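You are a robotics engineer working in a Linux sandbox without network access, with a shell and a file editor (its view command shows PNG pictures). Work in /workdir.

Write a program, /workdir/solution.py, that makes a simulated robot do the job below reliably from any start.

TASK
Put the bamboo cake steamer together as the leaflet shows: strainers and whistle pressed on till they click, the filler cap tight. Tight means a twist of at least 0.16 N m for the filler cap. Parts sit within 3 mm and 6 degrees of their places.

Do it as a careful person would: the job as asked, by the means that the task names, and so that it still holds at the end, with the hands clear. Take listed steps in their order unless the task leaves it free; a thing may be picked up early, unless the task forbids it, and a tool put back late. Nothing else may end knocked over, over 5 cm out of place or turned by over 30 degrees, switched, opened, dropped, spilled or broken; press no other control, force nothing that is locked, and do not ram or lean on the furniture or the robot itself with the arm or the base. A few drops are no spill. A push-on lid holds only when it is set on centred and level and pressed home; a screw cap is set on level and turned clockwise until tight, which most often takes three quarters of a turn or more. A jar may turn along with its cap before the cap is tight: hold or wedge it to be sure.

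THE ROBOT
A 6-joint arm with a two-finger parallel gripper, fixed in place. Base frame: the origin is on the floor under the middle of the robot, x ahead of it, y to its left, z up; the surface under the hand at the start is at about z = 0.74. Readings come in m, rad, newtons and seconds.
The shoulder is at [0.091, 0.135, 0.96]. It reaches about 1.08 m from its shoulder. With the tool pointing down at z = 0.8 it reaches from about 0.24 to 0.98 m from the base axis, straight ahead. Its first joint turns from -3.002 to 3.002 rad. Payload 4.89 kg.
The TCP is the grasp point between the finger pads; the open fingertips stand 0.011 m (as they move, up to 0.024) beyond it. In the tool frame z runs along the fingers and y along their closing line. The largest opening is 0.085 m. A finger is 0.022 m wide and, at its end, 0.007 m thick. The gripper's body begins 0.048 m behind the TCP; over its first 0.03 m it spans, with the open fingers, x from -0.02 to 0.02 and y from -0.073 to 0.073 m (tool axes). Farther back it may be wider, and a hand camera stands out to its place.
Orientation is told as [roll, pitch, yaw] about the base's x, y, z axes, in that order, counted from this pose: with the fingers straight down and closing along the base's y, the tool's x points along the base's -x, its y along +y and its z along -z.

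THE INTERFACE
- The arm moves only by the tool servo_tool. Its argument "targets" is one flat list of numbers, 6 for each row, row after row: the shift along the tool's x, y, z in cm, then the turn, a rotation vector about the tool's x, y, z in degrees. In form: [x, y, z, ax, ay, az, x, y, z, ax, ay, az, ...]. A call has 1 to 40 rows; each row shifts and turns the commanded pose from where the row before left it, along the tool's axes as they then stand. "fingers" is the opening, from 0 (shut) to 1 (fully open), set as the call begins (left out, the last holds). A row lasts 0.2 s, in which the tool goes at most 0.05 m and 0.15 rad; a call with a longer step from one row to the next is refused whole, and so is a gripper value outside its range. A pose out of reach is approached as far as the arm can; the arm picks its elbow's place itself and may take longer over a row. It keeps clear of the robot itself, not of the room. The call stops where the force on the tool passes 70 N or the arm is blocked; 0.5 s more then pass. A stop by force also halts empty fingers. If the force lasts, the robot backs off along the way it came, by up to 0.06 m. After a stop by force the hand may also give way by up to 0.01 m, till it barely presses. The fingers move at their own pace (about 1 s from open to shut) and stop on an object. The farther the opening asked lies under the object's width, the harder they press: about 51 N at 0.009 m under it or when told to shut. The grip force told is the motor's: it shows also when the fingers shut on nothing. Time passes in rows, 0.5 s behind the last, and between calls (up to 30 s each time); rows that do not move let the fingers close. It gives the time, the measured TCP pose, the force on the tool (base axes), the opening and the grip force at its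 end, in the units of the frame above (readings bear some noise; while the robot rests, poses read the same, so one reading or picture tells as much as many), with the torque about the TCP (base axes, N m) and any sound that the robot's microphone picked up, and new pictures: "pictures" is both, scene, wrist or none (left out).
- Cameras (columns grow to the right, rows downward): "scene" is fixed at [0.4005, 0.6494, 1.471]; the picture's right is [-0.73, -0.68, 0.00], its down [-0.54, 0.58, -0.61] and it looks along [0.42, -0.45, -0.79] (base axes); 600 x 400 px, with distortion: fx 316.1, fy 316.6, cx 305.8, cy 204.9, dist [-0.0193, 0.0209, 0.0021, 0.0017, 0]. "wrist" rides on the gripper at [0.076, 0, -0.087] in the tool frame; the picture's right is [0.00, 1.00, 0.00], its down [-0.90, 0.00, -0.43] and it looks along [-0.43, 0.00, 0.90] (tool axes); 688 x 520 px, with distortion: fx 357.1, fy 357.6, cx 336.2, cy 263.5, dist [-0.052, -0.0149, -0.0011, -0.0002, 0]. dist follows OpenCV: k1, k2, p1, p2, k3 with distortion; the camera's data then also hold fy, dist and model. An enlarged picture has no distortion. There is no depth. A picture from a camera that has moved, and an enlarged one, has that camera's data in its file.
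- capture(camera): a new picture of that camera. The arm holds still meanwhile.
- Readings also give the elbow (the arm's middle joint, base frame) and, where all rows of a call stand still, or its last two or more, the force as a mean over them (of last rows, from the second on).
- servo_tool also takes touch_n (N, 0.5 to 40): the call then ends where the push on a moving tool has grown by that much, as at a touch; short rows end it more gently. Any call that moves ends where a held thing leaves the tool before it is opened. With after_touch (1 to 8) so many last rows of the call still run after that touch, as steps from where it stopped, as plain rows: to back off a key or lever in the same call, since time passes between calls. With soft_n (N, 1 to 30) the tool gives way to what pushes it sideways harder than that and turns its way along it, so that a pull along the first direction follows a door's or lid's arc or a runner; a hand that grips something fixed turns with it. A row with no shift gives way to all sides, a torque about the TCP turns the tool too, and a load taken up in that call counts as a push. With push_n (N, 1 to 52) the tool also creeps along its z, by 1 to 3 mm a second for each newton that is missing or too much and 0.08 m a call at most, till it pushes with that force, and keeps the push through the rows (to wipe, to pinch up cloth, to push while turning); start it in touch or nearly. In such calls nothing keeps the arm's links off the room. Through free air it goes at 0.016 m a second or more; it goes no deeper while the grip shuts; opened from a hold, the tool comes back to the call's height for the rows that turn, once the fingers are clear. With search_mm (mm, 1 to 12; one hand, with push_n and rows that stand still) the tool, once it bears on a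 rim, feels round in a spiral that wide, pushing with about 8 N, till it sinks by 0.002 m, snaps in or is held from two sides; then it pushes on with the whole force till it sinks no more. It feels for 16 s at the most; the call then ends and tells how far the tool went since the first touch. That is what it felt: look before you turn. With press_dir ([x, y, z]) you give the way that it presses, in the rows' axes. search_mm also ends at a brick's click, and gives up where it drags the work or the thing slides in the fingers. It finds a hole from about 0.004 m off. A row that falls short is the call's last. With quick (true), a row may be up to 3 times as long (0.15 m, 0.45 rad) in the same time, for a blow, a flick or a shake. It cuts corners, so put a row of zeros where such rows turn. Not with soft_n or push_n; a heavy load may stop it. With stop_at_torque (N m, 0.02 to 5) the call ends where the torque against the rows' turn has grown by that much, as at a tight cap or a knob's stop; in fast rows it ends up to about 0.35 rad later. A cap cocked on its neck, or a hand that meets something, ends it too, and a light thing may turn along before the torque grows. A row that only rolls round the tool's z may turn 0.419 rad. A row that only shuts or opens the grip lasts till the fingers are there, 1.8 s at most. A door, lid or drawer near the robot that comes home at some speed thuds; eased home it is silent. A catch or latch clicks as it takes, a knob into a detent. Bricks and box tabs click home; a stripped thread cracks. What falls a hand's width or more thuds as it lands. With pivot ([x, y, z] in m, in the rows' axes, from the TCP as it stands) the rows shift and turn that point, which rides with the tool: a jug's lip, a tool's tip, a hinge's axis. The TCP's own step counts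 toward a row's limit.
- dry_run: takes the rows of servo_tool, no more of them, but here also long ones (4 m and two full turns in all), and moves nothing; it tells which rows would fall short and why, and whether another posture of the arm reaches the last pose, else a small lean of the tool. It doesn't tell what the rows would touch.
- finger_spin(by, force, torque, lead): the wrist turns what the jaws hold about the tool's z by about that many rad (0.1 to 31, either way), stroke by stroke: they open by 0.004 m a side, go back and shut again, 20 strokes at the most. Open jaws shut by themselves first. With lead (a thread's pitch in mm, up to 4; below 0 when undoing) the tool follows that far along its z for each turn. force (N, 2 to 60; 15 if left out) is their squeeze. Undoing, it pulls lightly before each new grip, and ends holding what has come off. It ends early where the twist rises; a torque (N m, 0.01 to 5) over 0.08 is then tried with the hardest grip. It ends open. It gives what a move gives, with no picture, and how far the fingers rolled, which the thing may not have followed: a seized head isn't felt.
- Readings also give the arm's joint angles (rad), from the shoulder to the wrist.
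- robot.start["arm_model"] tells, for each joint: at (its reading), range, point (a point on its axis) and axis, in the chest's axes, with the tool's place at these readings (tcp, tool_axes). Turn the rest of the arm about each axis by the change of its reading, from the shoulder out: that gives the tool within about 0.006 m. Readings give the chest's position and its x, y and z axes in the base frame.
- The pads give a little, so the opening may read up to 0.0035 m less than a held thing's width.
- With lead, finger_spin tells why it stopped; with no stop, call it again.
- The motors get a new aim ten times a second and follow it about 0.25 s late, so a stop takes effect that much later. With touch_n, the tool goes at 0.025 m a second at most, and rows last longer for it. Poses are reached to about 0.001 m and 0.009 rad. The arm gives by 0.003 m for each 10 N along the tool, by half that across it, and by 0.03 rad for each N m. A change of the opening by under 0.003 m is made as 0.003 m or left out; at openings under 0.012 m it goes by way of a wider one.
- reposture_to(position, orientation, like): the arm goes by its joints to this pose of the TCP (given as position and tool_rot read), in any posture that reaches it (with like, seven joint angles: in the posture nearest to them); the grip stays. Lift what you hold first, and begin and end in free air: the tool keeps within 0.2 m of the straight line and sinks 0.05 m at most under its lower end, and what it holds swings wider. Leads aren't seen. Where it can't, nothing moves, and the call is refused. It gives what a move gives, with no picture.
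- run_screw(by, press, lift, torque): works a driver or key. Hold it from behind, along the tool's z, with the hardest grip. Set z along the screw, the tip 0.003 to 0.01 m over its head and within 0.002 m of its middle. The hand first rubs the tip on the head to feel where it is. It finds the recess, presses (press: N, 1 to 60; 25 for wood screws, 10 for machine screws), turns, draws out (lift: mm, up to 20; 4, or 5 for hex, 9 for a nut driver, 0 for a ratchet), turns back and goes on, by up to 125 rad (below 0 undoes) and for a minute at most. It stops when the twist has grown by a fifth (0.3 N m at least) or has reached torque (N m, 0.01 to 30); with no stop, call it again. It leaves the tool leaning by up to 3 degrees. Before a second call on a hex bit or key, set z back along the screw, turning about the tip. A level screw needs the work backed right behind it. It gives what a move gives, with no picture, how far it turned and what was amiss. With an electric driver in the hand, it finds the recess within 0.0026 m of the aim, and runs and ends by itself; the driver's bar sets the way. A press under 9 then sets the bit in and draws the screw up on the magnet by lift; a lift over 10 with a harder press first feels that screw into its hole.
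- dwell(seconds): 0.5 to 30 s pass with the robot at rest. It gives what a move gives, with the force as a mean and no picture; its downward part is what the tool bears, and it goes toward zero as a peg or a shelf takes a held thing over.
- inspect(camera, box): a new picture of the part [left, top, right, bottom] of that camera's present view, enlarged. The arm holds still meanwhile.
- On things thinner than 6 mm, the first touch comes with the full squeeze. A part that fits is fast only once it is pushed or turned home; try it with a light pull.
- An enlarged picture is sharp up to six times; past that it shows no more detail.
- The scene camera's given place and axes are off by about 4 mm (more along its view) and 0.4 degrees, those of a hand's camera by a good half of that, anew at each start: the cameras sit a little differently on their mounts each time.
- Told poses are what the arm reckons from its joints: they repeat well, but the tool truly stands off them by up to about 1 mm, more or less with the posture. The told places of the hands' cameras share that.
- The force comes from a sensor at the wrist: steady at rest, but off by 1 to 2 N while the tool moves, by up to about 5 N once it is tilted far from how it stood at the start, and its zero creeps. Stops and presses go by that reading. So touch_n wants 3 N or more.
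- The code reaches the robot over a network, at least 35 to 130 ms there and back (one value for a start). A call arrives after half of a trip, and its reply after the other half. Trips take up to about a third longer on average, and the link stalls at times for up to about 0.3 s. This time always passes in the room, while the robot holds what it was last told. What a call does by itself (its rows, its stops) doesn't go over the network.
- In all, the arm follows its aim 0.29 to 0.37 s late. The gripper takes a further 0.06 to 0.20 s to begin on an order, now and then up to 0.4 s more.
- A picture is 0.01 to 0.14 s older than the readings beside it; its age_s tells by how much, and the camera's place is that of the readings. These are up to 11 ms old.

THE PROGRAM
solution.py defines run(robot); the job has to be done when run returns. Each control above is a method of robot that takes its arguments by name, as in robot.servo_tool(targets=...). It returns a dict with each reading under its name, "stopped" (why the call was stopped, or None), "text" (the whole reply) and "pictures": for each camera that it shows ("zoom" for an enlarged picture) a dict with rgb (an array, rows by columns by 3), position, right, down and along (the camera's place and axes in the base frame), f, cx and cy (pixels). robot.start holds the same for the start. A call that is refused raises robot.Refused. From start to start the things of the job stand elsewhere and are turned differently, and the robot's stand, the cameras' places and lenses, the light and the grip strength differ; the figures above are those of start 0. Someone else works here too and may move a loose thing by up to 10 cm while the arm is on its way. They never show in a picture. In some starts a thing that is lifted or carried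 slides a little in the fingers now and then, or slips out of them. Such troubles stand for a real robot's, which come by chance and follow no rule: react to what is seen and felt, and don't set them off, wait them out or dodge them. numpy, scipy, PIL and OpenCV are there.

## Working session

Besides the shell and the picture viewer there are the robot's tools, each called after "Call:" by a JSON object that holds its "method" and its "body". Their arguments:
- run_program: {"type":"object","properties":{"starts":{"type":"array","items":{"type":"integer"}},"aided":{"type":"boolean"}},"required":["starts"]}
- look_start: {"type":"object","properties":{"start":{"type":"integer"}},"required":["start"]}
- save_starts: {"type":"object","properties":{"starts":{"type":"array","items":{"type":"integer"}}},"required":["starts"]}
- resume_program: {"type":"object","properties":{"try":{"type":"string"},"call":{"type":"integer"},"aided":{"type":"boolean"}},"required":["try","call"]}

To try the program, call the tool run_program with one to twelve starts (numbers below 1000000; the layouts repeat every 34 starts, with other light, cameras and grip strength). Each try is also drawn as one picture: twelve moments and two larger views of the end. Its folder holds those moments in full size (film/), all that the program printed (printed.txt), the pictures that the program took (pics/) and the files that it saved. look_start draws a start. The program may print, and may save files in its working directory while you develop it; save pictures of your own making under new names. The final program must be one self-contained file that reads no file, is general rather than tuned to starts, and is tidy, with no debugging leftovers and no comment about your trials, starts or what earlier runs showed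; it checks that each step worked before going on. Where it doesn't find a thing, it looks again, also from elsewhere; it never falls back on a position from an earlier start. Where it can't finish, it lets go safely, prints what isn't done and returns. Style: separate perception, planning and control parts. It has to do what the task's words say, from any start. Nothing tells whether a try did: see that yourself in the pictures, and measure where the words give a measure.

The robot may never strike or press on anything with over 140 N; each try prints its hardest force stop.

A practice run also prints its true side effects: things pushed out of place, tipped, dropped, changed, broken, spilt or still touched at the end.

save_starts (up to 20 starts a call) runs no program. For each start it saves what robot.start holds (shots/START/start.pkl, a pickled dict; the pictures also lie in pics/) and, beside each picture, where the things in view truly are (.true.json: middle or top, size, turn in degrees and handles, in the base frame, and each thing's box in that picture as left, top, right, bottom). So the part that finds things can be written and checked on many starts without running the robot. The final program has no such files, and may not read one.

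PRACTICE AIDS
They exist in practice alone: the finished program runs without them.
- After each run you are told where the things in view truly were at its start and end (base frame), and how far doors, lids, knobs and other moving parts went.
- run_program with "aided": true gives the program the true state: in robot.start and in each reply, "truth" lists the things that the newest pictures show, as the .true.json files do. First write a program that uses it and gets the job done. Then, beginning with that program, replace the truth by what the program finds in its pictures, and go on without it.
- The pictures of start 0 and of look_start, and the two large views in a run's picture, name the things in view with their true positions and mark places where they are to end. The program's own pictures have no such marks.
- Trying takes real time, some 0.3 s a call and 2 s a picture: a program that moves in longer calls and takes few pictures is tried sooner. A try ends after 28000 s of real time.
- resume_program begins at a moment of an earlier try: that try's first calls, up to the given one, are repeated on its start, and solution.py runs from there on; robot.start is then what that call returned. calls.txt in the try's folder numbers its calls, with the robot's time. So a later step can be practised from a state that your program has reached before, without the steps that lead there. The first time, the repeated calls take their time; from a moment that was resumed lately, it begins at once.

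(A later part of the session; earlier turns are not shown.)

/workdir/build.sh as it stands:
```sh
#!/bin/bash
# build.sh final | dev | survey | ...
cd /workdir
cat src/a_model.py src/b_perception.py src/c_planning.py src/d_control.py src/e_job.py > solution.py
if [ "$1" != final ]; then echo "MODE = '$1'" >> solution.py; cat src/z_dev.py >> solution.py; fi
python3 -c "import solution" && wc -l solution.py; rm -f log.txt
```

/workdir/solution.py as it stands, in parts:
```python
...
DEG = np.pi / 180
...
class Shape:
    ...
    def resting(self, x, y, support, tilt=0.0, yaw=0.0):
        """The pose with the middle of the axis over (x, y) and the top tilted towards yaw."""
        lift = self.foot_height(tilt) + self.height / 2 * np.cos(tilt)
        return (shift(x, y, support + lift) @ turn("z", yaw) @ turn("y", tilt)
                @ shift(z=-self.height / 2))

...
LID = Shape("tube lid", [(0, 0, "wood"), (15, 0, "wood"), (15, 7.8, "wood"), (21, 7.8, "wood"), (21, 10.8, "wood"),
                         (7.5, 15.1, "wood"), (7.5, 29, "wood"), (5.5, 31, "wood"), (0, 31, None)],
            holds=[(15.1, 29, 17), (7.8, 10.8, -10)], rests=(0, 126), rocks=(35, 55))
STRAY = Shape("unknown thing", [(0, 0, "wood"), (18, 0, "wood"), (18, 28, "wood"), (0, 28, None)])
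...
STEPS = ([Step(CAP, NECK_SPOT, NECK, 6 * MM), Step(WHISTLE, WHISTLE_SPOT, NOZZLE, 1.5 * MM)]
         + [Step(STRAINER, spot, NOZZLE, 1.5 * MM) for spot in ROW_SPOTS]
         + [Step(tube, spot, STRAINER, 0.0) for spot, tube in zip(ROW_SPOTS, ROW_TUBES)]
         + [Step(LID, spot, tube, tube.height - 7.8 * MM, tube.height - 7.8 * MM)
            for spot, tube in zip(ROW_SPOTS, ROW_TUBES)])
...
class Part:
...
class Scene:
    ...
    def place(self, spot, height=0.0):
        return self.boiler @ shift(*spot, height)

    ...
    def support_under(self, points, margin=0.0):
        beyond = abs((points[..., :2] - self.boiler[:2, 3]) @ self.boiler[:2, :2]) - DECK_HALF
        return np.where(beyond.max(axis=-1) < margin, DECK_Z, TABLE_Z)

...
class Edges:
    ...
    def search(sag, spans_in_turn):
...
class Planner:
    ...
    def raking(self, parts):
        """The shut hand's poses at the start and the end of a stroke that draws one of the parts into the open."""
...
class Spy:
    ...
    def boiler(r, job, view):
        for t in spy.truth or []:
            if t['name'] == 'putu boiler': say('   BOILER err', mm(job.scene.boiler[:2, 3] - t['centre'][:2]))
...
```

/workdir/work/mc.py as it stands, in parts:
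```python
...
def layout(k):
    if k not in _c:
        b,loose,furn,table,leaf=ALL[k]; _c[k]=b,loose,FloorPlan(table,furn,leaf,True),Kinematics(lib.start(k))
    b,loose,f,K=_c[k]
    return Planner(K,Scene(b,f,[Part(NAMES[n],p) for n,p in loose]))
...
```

Call:
{"method": "run_program", "body": {"starts": [227,228], "aided": true}}

```text
start 227: the program ran to its end; ended at 1222 s after 531 calls; force stops 0; side effects: none; picture: runs/022_start227/film.png
truly, at the start (base frame, m): putu boiler middle [0.758, 0.347, 0.779], turned -76.0 degrees; short bamboo tube middle [0.786, 0.66, 0.768], turned 170.0 degrees; tube lid middle [0.431, 0.315, 0.755], turned -73.0 degrees; short bamboo tube middle [0.751, 0.135, 0.768], turned -34.0 degrees; tube lid middle [0.569, 0.239, 0.755], turned -19.0 degrees; tall bamboo tube middle [0.724, 0.563, 0.78], turned 150.0 degrees; tube lid middle [0.81, 0.586, 0.755], turned 67.0 degrees; tall bamboo tube middle [0.522, 0.127, 0.78], turned 110.0 degrees; tube lid middle [0.644, 0.064, 0.755], turned 111.0 degrees; brass strainer middle [0.629, 0.688, 0.75], turned -168.0 degrees; brass strainer middle [0.435, 0.106, 0.75], turned 135.0 degrees; brass strainer middle [0.583, 0.561, 0.75], turned -50.0 degrees; brass strainer middle [0.777, -0.017, 0.75], turned 87.0 degrees; filler cap middle [0.524, 0.386, 0.749], turned -22.0 degrees; steam whistle middle [0.831, 0.104, 0.751], turned 60.0 degrees
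truly, at the end (base frame, m): putu boiler middle [0.758, 0.347, 0.779], turned -76.0 degrees; short bamboo tube middle [0.699, 0.441, 0.834], turned -120.0 degrees; tube lid middle [0.731, 0.305, 0.893], turned 8.0 degrees; short bamboo tube middle [0.716, 0.373, 0.834], turned 138.0 degrees; tube lid middle [0.749, 0.237, 0.893], turned -110.0 degrees; tall bamboo tube middle [0.732, 0.305, 0.846], turned -2.0 degrees; tube lid middle [0.716, 0.374, 0.869], turned -78.0 degrees; tall bamboo tube middle [0.749, 0.237, 0.846], turned 32.0 degrees; tube lid middle [0.699, 0.442, 0.869], turned -138.0 degrees; filler cap middle [0.785, 0.426, 0.816], turned -23.0 degrees; steam whistle middle [0.818, 0.29, 0.829], turned 162.0 degrees; steamer leaflet middle [0.99, 0.342, 0.873], turned -91.0 degrees
The steamer is put together.
calls 531 pics 72 real 1001 cpu 80

start 228: the program ran to its end; ended at 2028 s after 873 calls; force stops 0; side effects: none; picture: runs/022_start228/film.png
truly, at the start (base frame, m): putu boiler middle [0.839, -0.278, 0.779], turned -138.0 degrees; short bamboo tube middle [0.617, -0.156, 0.768], turned -103.0 degrees; tube lid middle [0.668, -0.449, 0.755], turned -38.0 degrees; short bamboo tube middle [0.739, -0.494, 0.768], turned 59.0 degrees; tube lid middle [1.024, -0.117, 0.755], turned -54.0 degrees; tall bamboo tube middle [0.841, -0.072, 0.78], turned -44.0 degrees; tube lid middle [0.808, 0.035, 0.755], turned 152.0 degrees; tall bamboo tube middle [0.635, -0.51, 0.78], turned -64.0 degrees; tube lid middle [0.445, -0.404, 0.755], turned -13.0 degrees; brass strainer middle [0.598, -0.23, 0.75], turned -54.0 degrees; brass strainer middle [1.086, -0.05, 0.75], turned 94.0 degrees; brass strainer middle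 [0.733, -0.118, 0.75], turned -41.0 degrees; filler cap middle [0.921, 0.022, 0.749], turned -109.0 degrees; steam whistle middle [0.709, -0.219, 0.751], turned -164.0 degrees
truly, at the end (base frame, m): putu boiler middle [0.839, -0.279, 0.779], turned -138.0 degrees; short bamboo tube middle [0.841, -0.23, 0.834], turned -40.0 degrees; tube lid middle [0.79, -0.276, 0.893], turned -1.0 degrees; short bamboo tube middle [0.894, -0.183, 0.834], turned 109.0 degrees; tube lid middle [0.738, -0.323, 0.893], turned -112.0 degrees; tall bamboo tube middle [0.79, -0.276, 0.846], turned 26.0 degrees; tube lid middle [0.894, -0.183, 0.869], turned -154.0 degrees; tall bamboo tube middle [0.738, -0.323, 0.846], turned 22.0 degrees; tube lid middle [0.842, -0.23, 0.869], turned 88.0 degrees; filler cap middle [0.921, -0.265, 0.816], turned -148.0 degrees; steam whistle middle [0.817, -0.359, 0.829], turned 129.0 degrees
steam whistle: the steam whistle has slipped out of the fingers
brass strainer 1: the brass strainer has slipped out of the fingers
tube lid 3: the tube lid has slipped out of the fingers
tube lid 4: the tube lid had to be raked into the open
tube lid 4: the tube lid had to be raked into the open
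tube lid 4: the tube lid had to be raked into the open
The steamer is put together.
calls 873 pics 166 real 1665 cpu 268
```

```bash
cd /workdir/work; python3 sm.py 022
```

```text
022_start227 t 1222 done 14 err 1.0/1.4 searches 0 
    30 SCENE 10 missing ['brass strainer', 'tube lid'] strays [([0.81 , 0.582, 0.754]), ([0.582, 0.564, 0.754])] 
    49 SHALLOW filler cap span 0.604 lean 0 [-8.  0. 31.]
    133 SHALLOW steam whistle span 0.776 lean 3 [22.5  0.  33.5]
    186 SHALLOW brass strainer span 0.894 lean 0 [-8.   0.  32.5]
    205 SHALLOW brass strainer span 0.767 lean 0 [-8.   0.  32.5]
    346 SHALLOW short bamboo tube span 0.982 lean 25 [13.  0. 66.]
    412 SHALLOW tall bamboo tube span 0.871 lean 0 [-8.  0. 94.]
    475 SHALLOW tube lid span 0.951 lean 15 [12.   0.  43.1]
    488 SHALLOW tube lid span 0.586 lean 0 [-8.   0.  45.1]
022_start228 t 2028 done 14 err 0.7/0.9 searches 0 
    54 SHALLOW filler cap span 0.861 lean 0 [-8.  0. 31.]
    139 SHALLOW steam whistle span 0.686 lean 8 [-22.5   0.   32.5]
    162 steam whistle: the steam whistle has slipped out of the fingers
    236 SHALLOW brass strainer span 1.028 lean 35 [11.5  0.  29.5]
    251 SHALLOW brass strainer span 1.007 lean 25 [11.  0. 30.]
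    279 brass strainer 1: the brass strainer has slipped out of the fingers
    429 SHALLOW short bamboo tube span 0.840 lean 0 [-8.  0. 70.]
    455 HELD short bamboo tube [ 0.919 -0.131] t1 e0.7 match 0.54 SLID [ 0.1  0.  -4.2] 0.7
    486 SHALLOW tall bamboo tube span 0.785 lean 0 [-8.  0. 94.]
    545 SHALLOW tube lid span 0.971 lean 20 [10.   0.  43.6]
    562 SHALLOW tube lid span 0.756 lean 0 [-8.   0.  45.1]
    650 travel<look_at<slide_on HEARD thud 
    651 tube lid 3: the tube lid has slipped out of the fingers
    738 tube lid 4: the tube lid had to be raked into the open
    809 tube lid 4: the tube lid had to be raked into the open
    881 tube lid 4: the tube lid had to be raked into the open
    917 SCENE 10 missing ['tube lid'] strays [([ 0.838, -0.093,  0.754])] 
    934 SCENE 16 missing ['tube lid'] strays [([ 0.838, -0.094,  0.754])] 
```

```bash
cd /workdir/runs/022_start228; grep -n -E "rake|SEEN|SCENE|!!!!!" log.txt | awk -F: '$1>645' | cut -c1-250 | head -70
```

```text
651:!!!!! tube lid 3: the tube lid has slipped out of the fingers
679:   SCENE 10 missing [] boiler [ 0.8393 -0.279 ] leaflet strays [] | tube lid [ 0.6  -0.52] t0 e1.5; tube lid [ 0.824 -0.166] t126 e2.8
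701:   SEEN tube lid [ 0.6   -0.521] t0 e0.6
729:   SEEN tube lid [ 0.822 -0.164] t126 e0.4
730:610 t1434 travel<rake<fetch 21 {'fingers': 0.0} p [ 0.8118 -0.1554  0.8594] F [-0.6  1.2  1. ] M [-0.08 -0.05 -0.05] gap 0.0   
731:611 t1436 slide<rake<fetch 3 {'touch_n': 4} p [ 0.8115 -0.1553  0.8213] F [-0.2  1.   0.8] M [-0.08 -0.02 -0.05] gap 0.0   
732:612 t1440 slide<rake<fetch 27 {'touch_n': 3} p [ 0.812  -0.1559  0.7984] F [-0.3  1.3  1.1] M [-0.12 -0.07 -0.09] gap 0.0 STOP stopped in row 18: the force on the tool changed by as much as was asked; the commanded pose now lies on the row's line
733:613 t1442 bear_down<rake<fetch 4 {'push_n': 4} p [ 0.8039 -0.1469  0.7968] F [-0.2  1.9  0.6] M [-0.18 -0.05 -0.13] gap 0.0   
734:614 t1443 bear_down<rake<fetch 4 {'push_n': 4} p [ 0.7947 -0.1384  0.7912] F [-0.4  2.3  0.8] M [-0.19 -0.05 -0.14] gap 0.0   
735:615 t1445 bear_down<rake<fetch 4 {'push_n': 4} p [ 0.7857 -0.1292  0.7878] F [-0.3  1.3  0.9] M [-0.08 -0.04 -0.08] gap 0.0   
736:616 t1446 bear_down<rake<fetch 4 {'push_n': 4} p [ 0.7771 -0.121   0.7844] F [0.  1.1 1. ] M [-0.09 -0.02 -0.08] gap 0.0   
737:617 t1449 withdraw<rake<fetch 10  p [ 0.7766 -0.1208  0.8676] F [-0.2  1.3  0.5] M [-0.13 -0.06 -0.09] gap 0.0   
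738:!!!!! tube lid 4: the tube lid had to be raked into the open
774:   SCENE 10 missing [] boiler [ 0.8397 -0.2787] leaflet strays [] | tube lid [ 0.821 -0.166] t126 e3.1
800:   SEEN tube lid [ 0.819 -0.163] t126 e0.6
801:669 t1575 travel<rake<fetch 33 {'fingers': 0.0} p [ 0.8418 -0.1283  0.8596] F [0.4 1.4 1.3] M [-0.09  0.05 -0.13] gap 0.0   
802:670 t1578 slide<rake<fetch 4 {'touch_n': 4} p [ 0.8426 -0.1286  0.809 ] F [-0.7  1.6  0.7] M [-0.15 -0.09 -0.09] gap 0.0   
803:671 t1584 slide<rake<fetch 27 {'touch_n': 3} p [ 0.8418 -0.1292  0.771 ] F [0.2 1.1 0.7] M [-0.1  -0.02 -0.09] gap 0.0   
804:672 t1585 rake<fetch 4 {'touch_n': 8} p [ 0.8361 -0.1343  0.7711] F [0.2 1.1 0.6] M [-0.09  0.   -0.11] gap 0.0   
805:673 t1587 rake<fetch 4 {'touch_n': 8} p [ 0.8315 -0.1399  0.7712] F [0.  1.5 0.8] M [-0.13 -0.01 -0.13] gap 0.0   
806:674 t1588 rake<fetch 4 {'touch_n': 8} p [ 0.8256 -0.1449  0.7712] F [-0.3  1.8  0.6] M [-0.17 -0.06 -0.13] gap 0.0   
807:675 t1590 rake<fetch 4 {'touch_n': 8} p [ 0.8201 -0.1501  0.7711] F [0.  1.7 1.1] M [-0.12  0.01 -0.13] gap 0.0   
808:676 t1593 withdraw<rake<fetch 11  p [ 0.8201 -0.1498  0.8697] F [-0.1  1.4  0.5] M [-0.15 -0.04 -0.11] gap 0.0   
809:!!!!! tube lid 4: the tube lid had to be raked into the open
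850:   SCENE 10 missing [] boiler [ 0.84  -0.279] leaflet strays [] | tube lid [ 0.801 -0.175] t126 e2.1
872:   SEEN tube lid [ 0.799 -0.175] t126 e0.6
873:729 t1722 travel<rake<fetch 31 {'fingers': 0.0} p [ 0.788  -0.1802  0.8594] F [-0.2  1.3  0.8] M [-0.12 -0.04 -0.08] gap 0.0   
874:730 t1724 slide<rake<fetch 3 {'touch_n': 4} p [ 0.7872 -0.181   0.8218] F [-0.3  1.4  0.7] M [-0.13 -0.05 -0.09] gap 0.0   
875:731 t1730 slide<rake<fetch 27 {'touch_n': 3} p [ 0.7879 -0.1812  0.7923] F [-0.5  1.4  1.6] M [-0.09 -0.06 -0.07] gap 0.0 STOP stopped in row 24: the force on the tool changed by as much as was asked; the commanded pose now lies on the row's line
876:732 t1731 bear_down<rake<fetch 4 {'push_n': 4} p [ 0.795  -0.1631  0.792 ] F [-0.6 -0.1  4.2] M [-0.14 -0.03 -0.16] gap 0.0   
877:733 t1732 bear_down<rake<fetch 4 {'push_n': 4} p [ 0.8028 -0.1435  0.7921] F [-0.6 -0.5  4.3] M [-0.17 -0.08 -0.14] gap 0.0   
878:734 t1734 bear_down<rake<fetch 4 {'push_n': 4} p [ 0.8105 -0.1249  0.7914] F [-0.6  0.7  2.7] M [-0.15 -0.04 -0.13] gap 0.0   
879:735 t1736 bear_down<rake<fetch 4 {'push_n': 4} p [ 0.8176 -0.1058  0.7894] F [-0.8  0.5  2.1] M [-0.1  -0.07 -0.07] gap 0.0   
880:736 t1738 withdraw<rake<fetch 9  p [ 0.8185 -0.1069  0.8666] F [-0.5  1.3  0.6] M [-0.11 -0.08 -0.07] gap 0.0   
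881:!!!!! tube lid 4: the tube lid had to be raked into the open
917:   SCENE 10 missing ['tube lid'] boiler [ 0.8397 -0.2787] leaflet strays [array([ 0.838, -0.093,  0.754])] | 
934:   SCENE 16 missing ['tube lid'] boiler [ 0.8397 -0.2787] leaflet strays [array([ 0.838, -0.094,  0.754])] | 
954:   SEEN tube lid [ 0.835 -0.096] t126 e0.3
961:   SEEN tube lid [ 0.835 -0.097] t126 e0.7
975:   SEEN tube lid [ 0.42  -0.341] t126 e0.2
989:   SEEN tube lid [ 0.437 -0.358] t0 e0.8
994:   SEEN tube lid [ 0.437 -0.358] t0 e0.8
1052:!!!!! The steamer is put together.
1053:!!!!! calls 873 pics 166 real 1665 cpu 268
```

```bash
cd /workdir/runs/022_start228; sed -n '139,162p;251,279p' log.txt | cut -c1-150 | sed 's/ M \[.*\] gap/ gap/'
```

```text
!!!!! SHALLOW steam whistle span 0.686 lean 8 [-22.5   0.   32.5]
128 t307 travel<approach<fetch 39 {'fingers': 0.418} p [ 0.6963 -0.2214  0.8612] F [0.2 0.9 0.2] gap 0.0357   
129 t308 settle<travel<approach<fetch 1  p [ 0.6964 -0.2214  0.8611] F [-0.1  1.   0.4] gap 0.0357   
130 t310 slide<settle<travel<approach<fetch 2  p [ 0.6977 -0.2191  0.8613] F [-0.2  0.9  0.1] gap 0.0357   
131 PIC 20 find_again<approach<fetch
   SEEN steam whistle [ 0.708 -0.219] t97 e1.0; brass strainer [ 0.732 -0.118] t0 e0.8; brass strainer [ 0.597 -0.23 ] t0 e0.9
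132 t313 slide<pick_up<fetch 2  p [ 0.6964 -0.2197  0.8613] F [-0.2  1.1  0.1] gap 0.0357   
133 t318 slide<pick_up<fetch 19 {'touch_n': 5} p [ 0.6956 -0.2198  0.7723] F [-0.6  0.5  0.5] gap 0.0357   
134 t320 set_fingers<pick_up<fetch 1 {'fingers': 0.0} p [ 0.6956 -0.22    0.7724] F [-0.6  0.2  1.1] gap 0.0157   
135 t322 slide<pick_up<fetch 6  p [ 0.6954 -0.22    0.8624] F [-0.2  1.3 -0.5] gap 0.0157   
136 t328 travel<put_down<put_down<fetch 29  p [ 0.4481 -0.2489  0.8677] F [-0.7  1.2  0.2] gap 0.0157   
137 t330 slide<put_down<put_down<fetch 4  p [ 0.4481 -0.2489  0.8075] F [-0.6  0.7  0.4] gap 0.0157   
138 t335 slide<put_down<put_down<fetch 28 {'touch_n': 3} p [ 0.4486 -0.2493  0.7731] F [-0.7  1.3  3.7] gap 0.0151 STOP stopped 
139 t336 slide<rise<ease_off<let_go<put_down<put_down<fetch 1  p [ 0.4486 -0.2493  0.7731] F [-0.4  0.4  0.7] gap 0.0151   
140 t338 set_fingers<let_go<put_down<put_down<fetch 1 {'fingers': 0.324} p [ 0.4486 -0.2493  0.7731] F [-0.6  1.   0.5] gap 0.02
141 t341 withdraw<let_go<put_down<put_down<fetch 11  p [ 0.4492 -0.2496  0.8666] F [-0.7  0.3  0.3] gap 0.0275   
142 t344 travel<approach<fetch 12 {'fingers': 0.418} p [ 0.4581 -0.258   0.8564] F [-1.9 -0.5  0. ] gap 0.0357   
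143 PIC 21 find_again<approach<fetch
   SEEN steam whistle [ 0.44  -0.239] t97 e0.5
144 t346 slide<pick_up<fetch 2  p [ 0.4577 -0.2568  0.8567] F [-2.  -0.4 -0.1] gap 0.0357   
145 t350 slide<pick_up<fetch 20 {'touch_n': 5} p [ 0.4579 -0.2569  0.7658] F [-1.9 -0.5  0.2] gap 0.0357   
146 t352 set_fingers<pick_up<fetch 1 {'fingers': 0.0} p [ 0.4579 -0.257   0.7659] F [-1.6 -0.2  0.4] gap 0.0157   
147 t354 slide<pick_up<fetch 7  p [ 0.4579 -0.2568  0.8573] F [-1.8 -0.4 -0.3] gap 0.0 STOP stopped in row 7: the held thing lef
!!!!! steam whistle: the steam whistle has slipped out of the fingers
!!!!! SHALLOW brass strainer span 1.007 lean 25 [11.  0. 30.]
225 t536 travel<approach<fetch 31 {'fingers': 0.588} p [ 1.0362 -0.2027  0.8579] F [-0.4  1.9  0.4] gap 0.0505   
226 t537 settle<travel<approach<fetch 1  p [ 1.0362 -0.2027  0.8579] F [-0.4  1.8  0.8] gap 0.0505   
227 t538 slide<settle<travel<approach<fetch 2  p [ 1.0358 -0.2052  0.8581] F [-0.9  2.  -0.1] gap 0.0505   
228 PIC 37 find_again<approach<fetch
   SEEN brass strainer [ 1.046 -0.204] t0 e0.5; tube lid [ 1.024 -0.117] t0 e0.7
229 t540 slide<pick_up<fetch 2  p [ 1.035  -0.2062  0.8581] F [-0.8  2.3 -0.3] gap 0.0505   
230 t545 slide<pick_up<fetch 19 {'touch_n': 5} p [ 1.0348 -0.2059  0.7701] F [1.4 2.  2.9] gap 0.0505   
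231 t546 set_fingers<pick_up<fetch 1 {'fingers': 0.0} p [ 1.0345 -0.2064  0.7685] F [-1.1  1.9  0.4] gap 0.0293   
232 t548 slide<pick_up<fetch 6  p [ 1.034  -0.2059  0.8577] F [-1.   1.7 -0.7] gap 0.0293   
233 t557 travel<put_down<put_down<fetch 40  p [ 0.2811 -0.452   0.8639] F [-0.8  0.6 -0.1] gap 0.0296   
234 t558 travel<put_down<put_down<fetch 1  p [ 0.2811 -0.452   0.864 ] F [-1.1  0.5  0.1] gap 0.0296   
235 t559 settle<travel<put_down<put_down<fetch 1  p [ 0.2811 -0.452   0.864 ] F [-1.2  0.4  0. ] gap 0.0296   
236 t560 slide<settle<travel<put_down<put_down<fetch 2  p [ 0.2813 -0.4514  0.8646] F [-1.6  0.2 -0.1] gap 0.0296   
237 t562 slide<put_down<put_down<fetch 4  p [ 0.2815 -0.4508  0.8046] F [-1.3  1.2  0. ] gap 0.0296   
238 t567 slide<put_down<put_down<fetch 28 {'touch_n': 3} p [ 0.2813 -0.4511  0.7733] F [-1.3  1.   1. ] gap 0.0296 STOP stopped 
239 t568 set_fingers<let_go<put_down<put_down<fetch 1 {'fingers': 0.494} p [ 0.2813 -0.4511  0.7733] F [-1.   0.8  0.7] gap 0.04
240 t571 withdraw<let_go<put_down<put_down<fetch 11  p [ 0.2815 -0.4513  0.8673] F [-1.7  0.1 -0.1] gap 0.0423   
241 t575 travel<approach<fetch 12 {'fingers': 0.588} p [ 0.4404 -0.2396  0.8567] F [-0.9  0.7  0.2] gap 0.0505   
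242 t576 settle<travel<approach<fetch 1  p [ 0.4404 -0.2397  0.8567] F [-1.4  0.5 -0.1] gap 0.0505   
243 t577 slide<settle<travel<approach<fetch 2  p [ 0.4399 -0.2405  0.8558] F [-1.5  0.3  0.1] gap 0.0505   
244 PIC 38 find_again<approach<fetch
   SEEN brass strainer [ 0.439 -0.239] t0 e0.6
245 t579 slide<pick_up<fetch 2  p [ 0.4383 -0.2393  0.8557] F [-1.1  0.1  0.1] gap 0.0505   
246 t583 slide<pick_up<fetch 19 {'touch_n': 5} p [ 0.4387 -0.2396  0.7672] F [-0.6  0.1  0.6] gap 0.0505   
247 t585 set_fingers<pick_up<fetch 1 {'fingers': 0.0} p [ 0.4387 -0.2396  0.7672] F [-0.3  0.6  0.3] gap 0.0293   
248 t587 slide<pick_up<fetch 6  p [ 0.4383 -0.2396  0.8556] F [-1.3  0.7 -0.6] gap 0.0293   
249 t588 travel<look_at<slide_on 21  p [ 0.4384 -0.2395  0.8838] F [-0.8  0.7  0.3] gap 0.0 STOP stopped in row 4: the held thin
!!!!! brass strainer 1: the brass strainer has slipped out of the fingers
```

```bash
cd /workdir/work; export OMP_NUM_THREADS=1 OPENBLAS_NUM_THREADS=1; cat > t30.py <<'EOF'
from mc import *
for k in (3,12,24):
    P=layout(k); sc=P.scene; sc.mounted=STEPS[:12]; sc.loose=[p for p in sc.loose if p.shape is LID][:1]
    for spot in ((0.0,0.0),(0.0,0.03),(0.07,0.005),(0.0,-0.105),(0.0,0.10)):
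        xy=sc.place(spot)[:2,3]; sup=sc.support_under(sc.place(spot)[:3,3])
        for shape,tilt in ((STRAY,0),(LID,126*DEG)):
            part=Part(shape,shape.resting(*xy,float(sup),tilt,1.0)); S=replace(sc,strays=[part]); Q=Planner(P.kinematics,S); t=time.time()
            try:
                a,b=Q.raking([part]); print(k,spot,shape.name[:7],'way',np.round((sc.boiler[:3,:3].T@(b-a)[:3,3])[:2],3),'tip',np.round((Q.raked[-1]-part.middle)*1000),'%.1fs'%(time.time()-t))
            except Setback as e: print(k,spot,shape.name[:7],e,'%.1fs'%(time.time()-t))
EOF
timeout 550 python3 t30.py; cd ..; ./build.sh final; awk 'length>120' solution.py; python3 - <<'EOF'
import ast,re,collections
src=open('/workdir/solution.py').read(); t=ast.parse(src)
names=[n.name for n in ast.walk(t) if isinstance(n,(ast.FunctionDef,ast.ClassDef))]+[x.id for n in t.body if isinstance(n,ast.Assign) for y in n.targets for x in ast.walk(y) if isinstance(x,ast.Name)]
print([n for n in set(names) if len(re.findall(r'\b'+n+r'\b',src))<2])
print([l for l in src.split('\n') if re.search(r'open\(|pickle|truth|debug|start \d|TODO',l)])
EOF
```

```text
3 (0.0, 0.0) unknown way [0.001 0.03 ] tip [4. 0. 3.] 0.5s
3 (0.0, 0.0) tube li way [0.001 0.05 ] tip [4. 0. 3.] 1.2s
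3 (0.0, 0.03) unknown way [-0.001 -0.03 ] tip [34.  0. -9.] 0.5s
3 (0.0, 0.03) tube li way [0.001 0.03 ] tip [-13.   0.   3.] 0.9s
3 (0.07, 0.005) unknown way [-0.073  0.032] tip [1. 3. 3.] 0.5s
3 (0.07, 0.005) tube li way [-0.073  0.032] tip [2. 4. 3.] 0.6s
3 (0.0, -0.105) unknown way [-0.03   0.001] tip [  0. -34.  -9.] 0.7s
3 (0.0, -0.105) tube li way [ 0.073 -0.032] tip [ 5. 12.  3.] 1.3s
3 (0.0, 0.1) unknown way [ 0.03  -0.001] tip [ 0. 34. -9.] 0.5s
3 (0.0, 0.1) tube li way [-0.018  0.047] tip [4. 2. 3.] 1.3s
12 (0.0, 0.0) unknown way [-0.002  0.03 ] tip [4. 0. 3.] 0.5s
12 (0.0, 0.0) tube li way [-0.003  0.05 ] tip [4. 0. 3.] 0.9s
12 (0.0, 0.03) unknown way [ 0.002 -0.03 ] tip [34.  0. -9.] 0.5s
12 (0.0, 0.03) tube li way [-0.002  0.03 ] tip [-13.   0.   3.] 0.9s
12 (0.07, 0.005) unknown way [-0.059  0.054] tip [3. 3. 3.] 0.5s
12 (0.07, 0.005) tube li way [-0.075  0.027] tip [2. 4. 3.] 0.7s
12 (0.0, -0.105) unknown way [0.03  0.002] tip [ 0. 34. -9.] 0.7s
12 (0.0, -0.105) tube li way [-0.072 -0.034] tip [  5. -12.   3.] 1.3s
12 (0.0, 0.1) unknown way [0.03  0.002] tip [ 0. 11.  3.] 0.3s
12 (0.0, 0.1) tube li way [0.045 0.022] tip [ 2. -4.  3.] 0.7s
24 (0.0, 0.0) unknown way [-0.002  0.05 ] tip [ 3. -3.  3.] 0.4s
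24 (0.0, 0.0) tube li way [-0.002  0.05 ] tip [ 3. -3.  3.] 0.9s
24 (0.0, 0.03) unknown way [ 0.001 -0.03 ] tip [ 24. -24.  -9.] 0.4s
24 (0.0, 0.03) tube li way [-0.001  0.03 ] tip [-9.  9.  3.] 0.9s
24 (0.07, 0.005) unknown way [-0.075  0.027] tip [3. 1. 3.] 0.4s
24 (0.07, 0.005) tube li way [-0.075  0.027] tip [4. 2. 3.] 0.6s
24 (0.0, -0.105) unknown way [0.03  0.001] tip [24. 24. -9.] 0.7s
24 (0.0, -0.105) tube li way [ 0.002 -0.05 ] tip [-3.  3.  3.] 1.6s
24 (0.0, 0.1) unknown way [0.027 0.013] tip [-1. -3.  3.] 0.2s
24 (0.0, 0.1) tube li way [0.027 0.013] tip [-2. -4.  3.] 0.4s
2009 solution.py
['__str__']
[]
```

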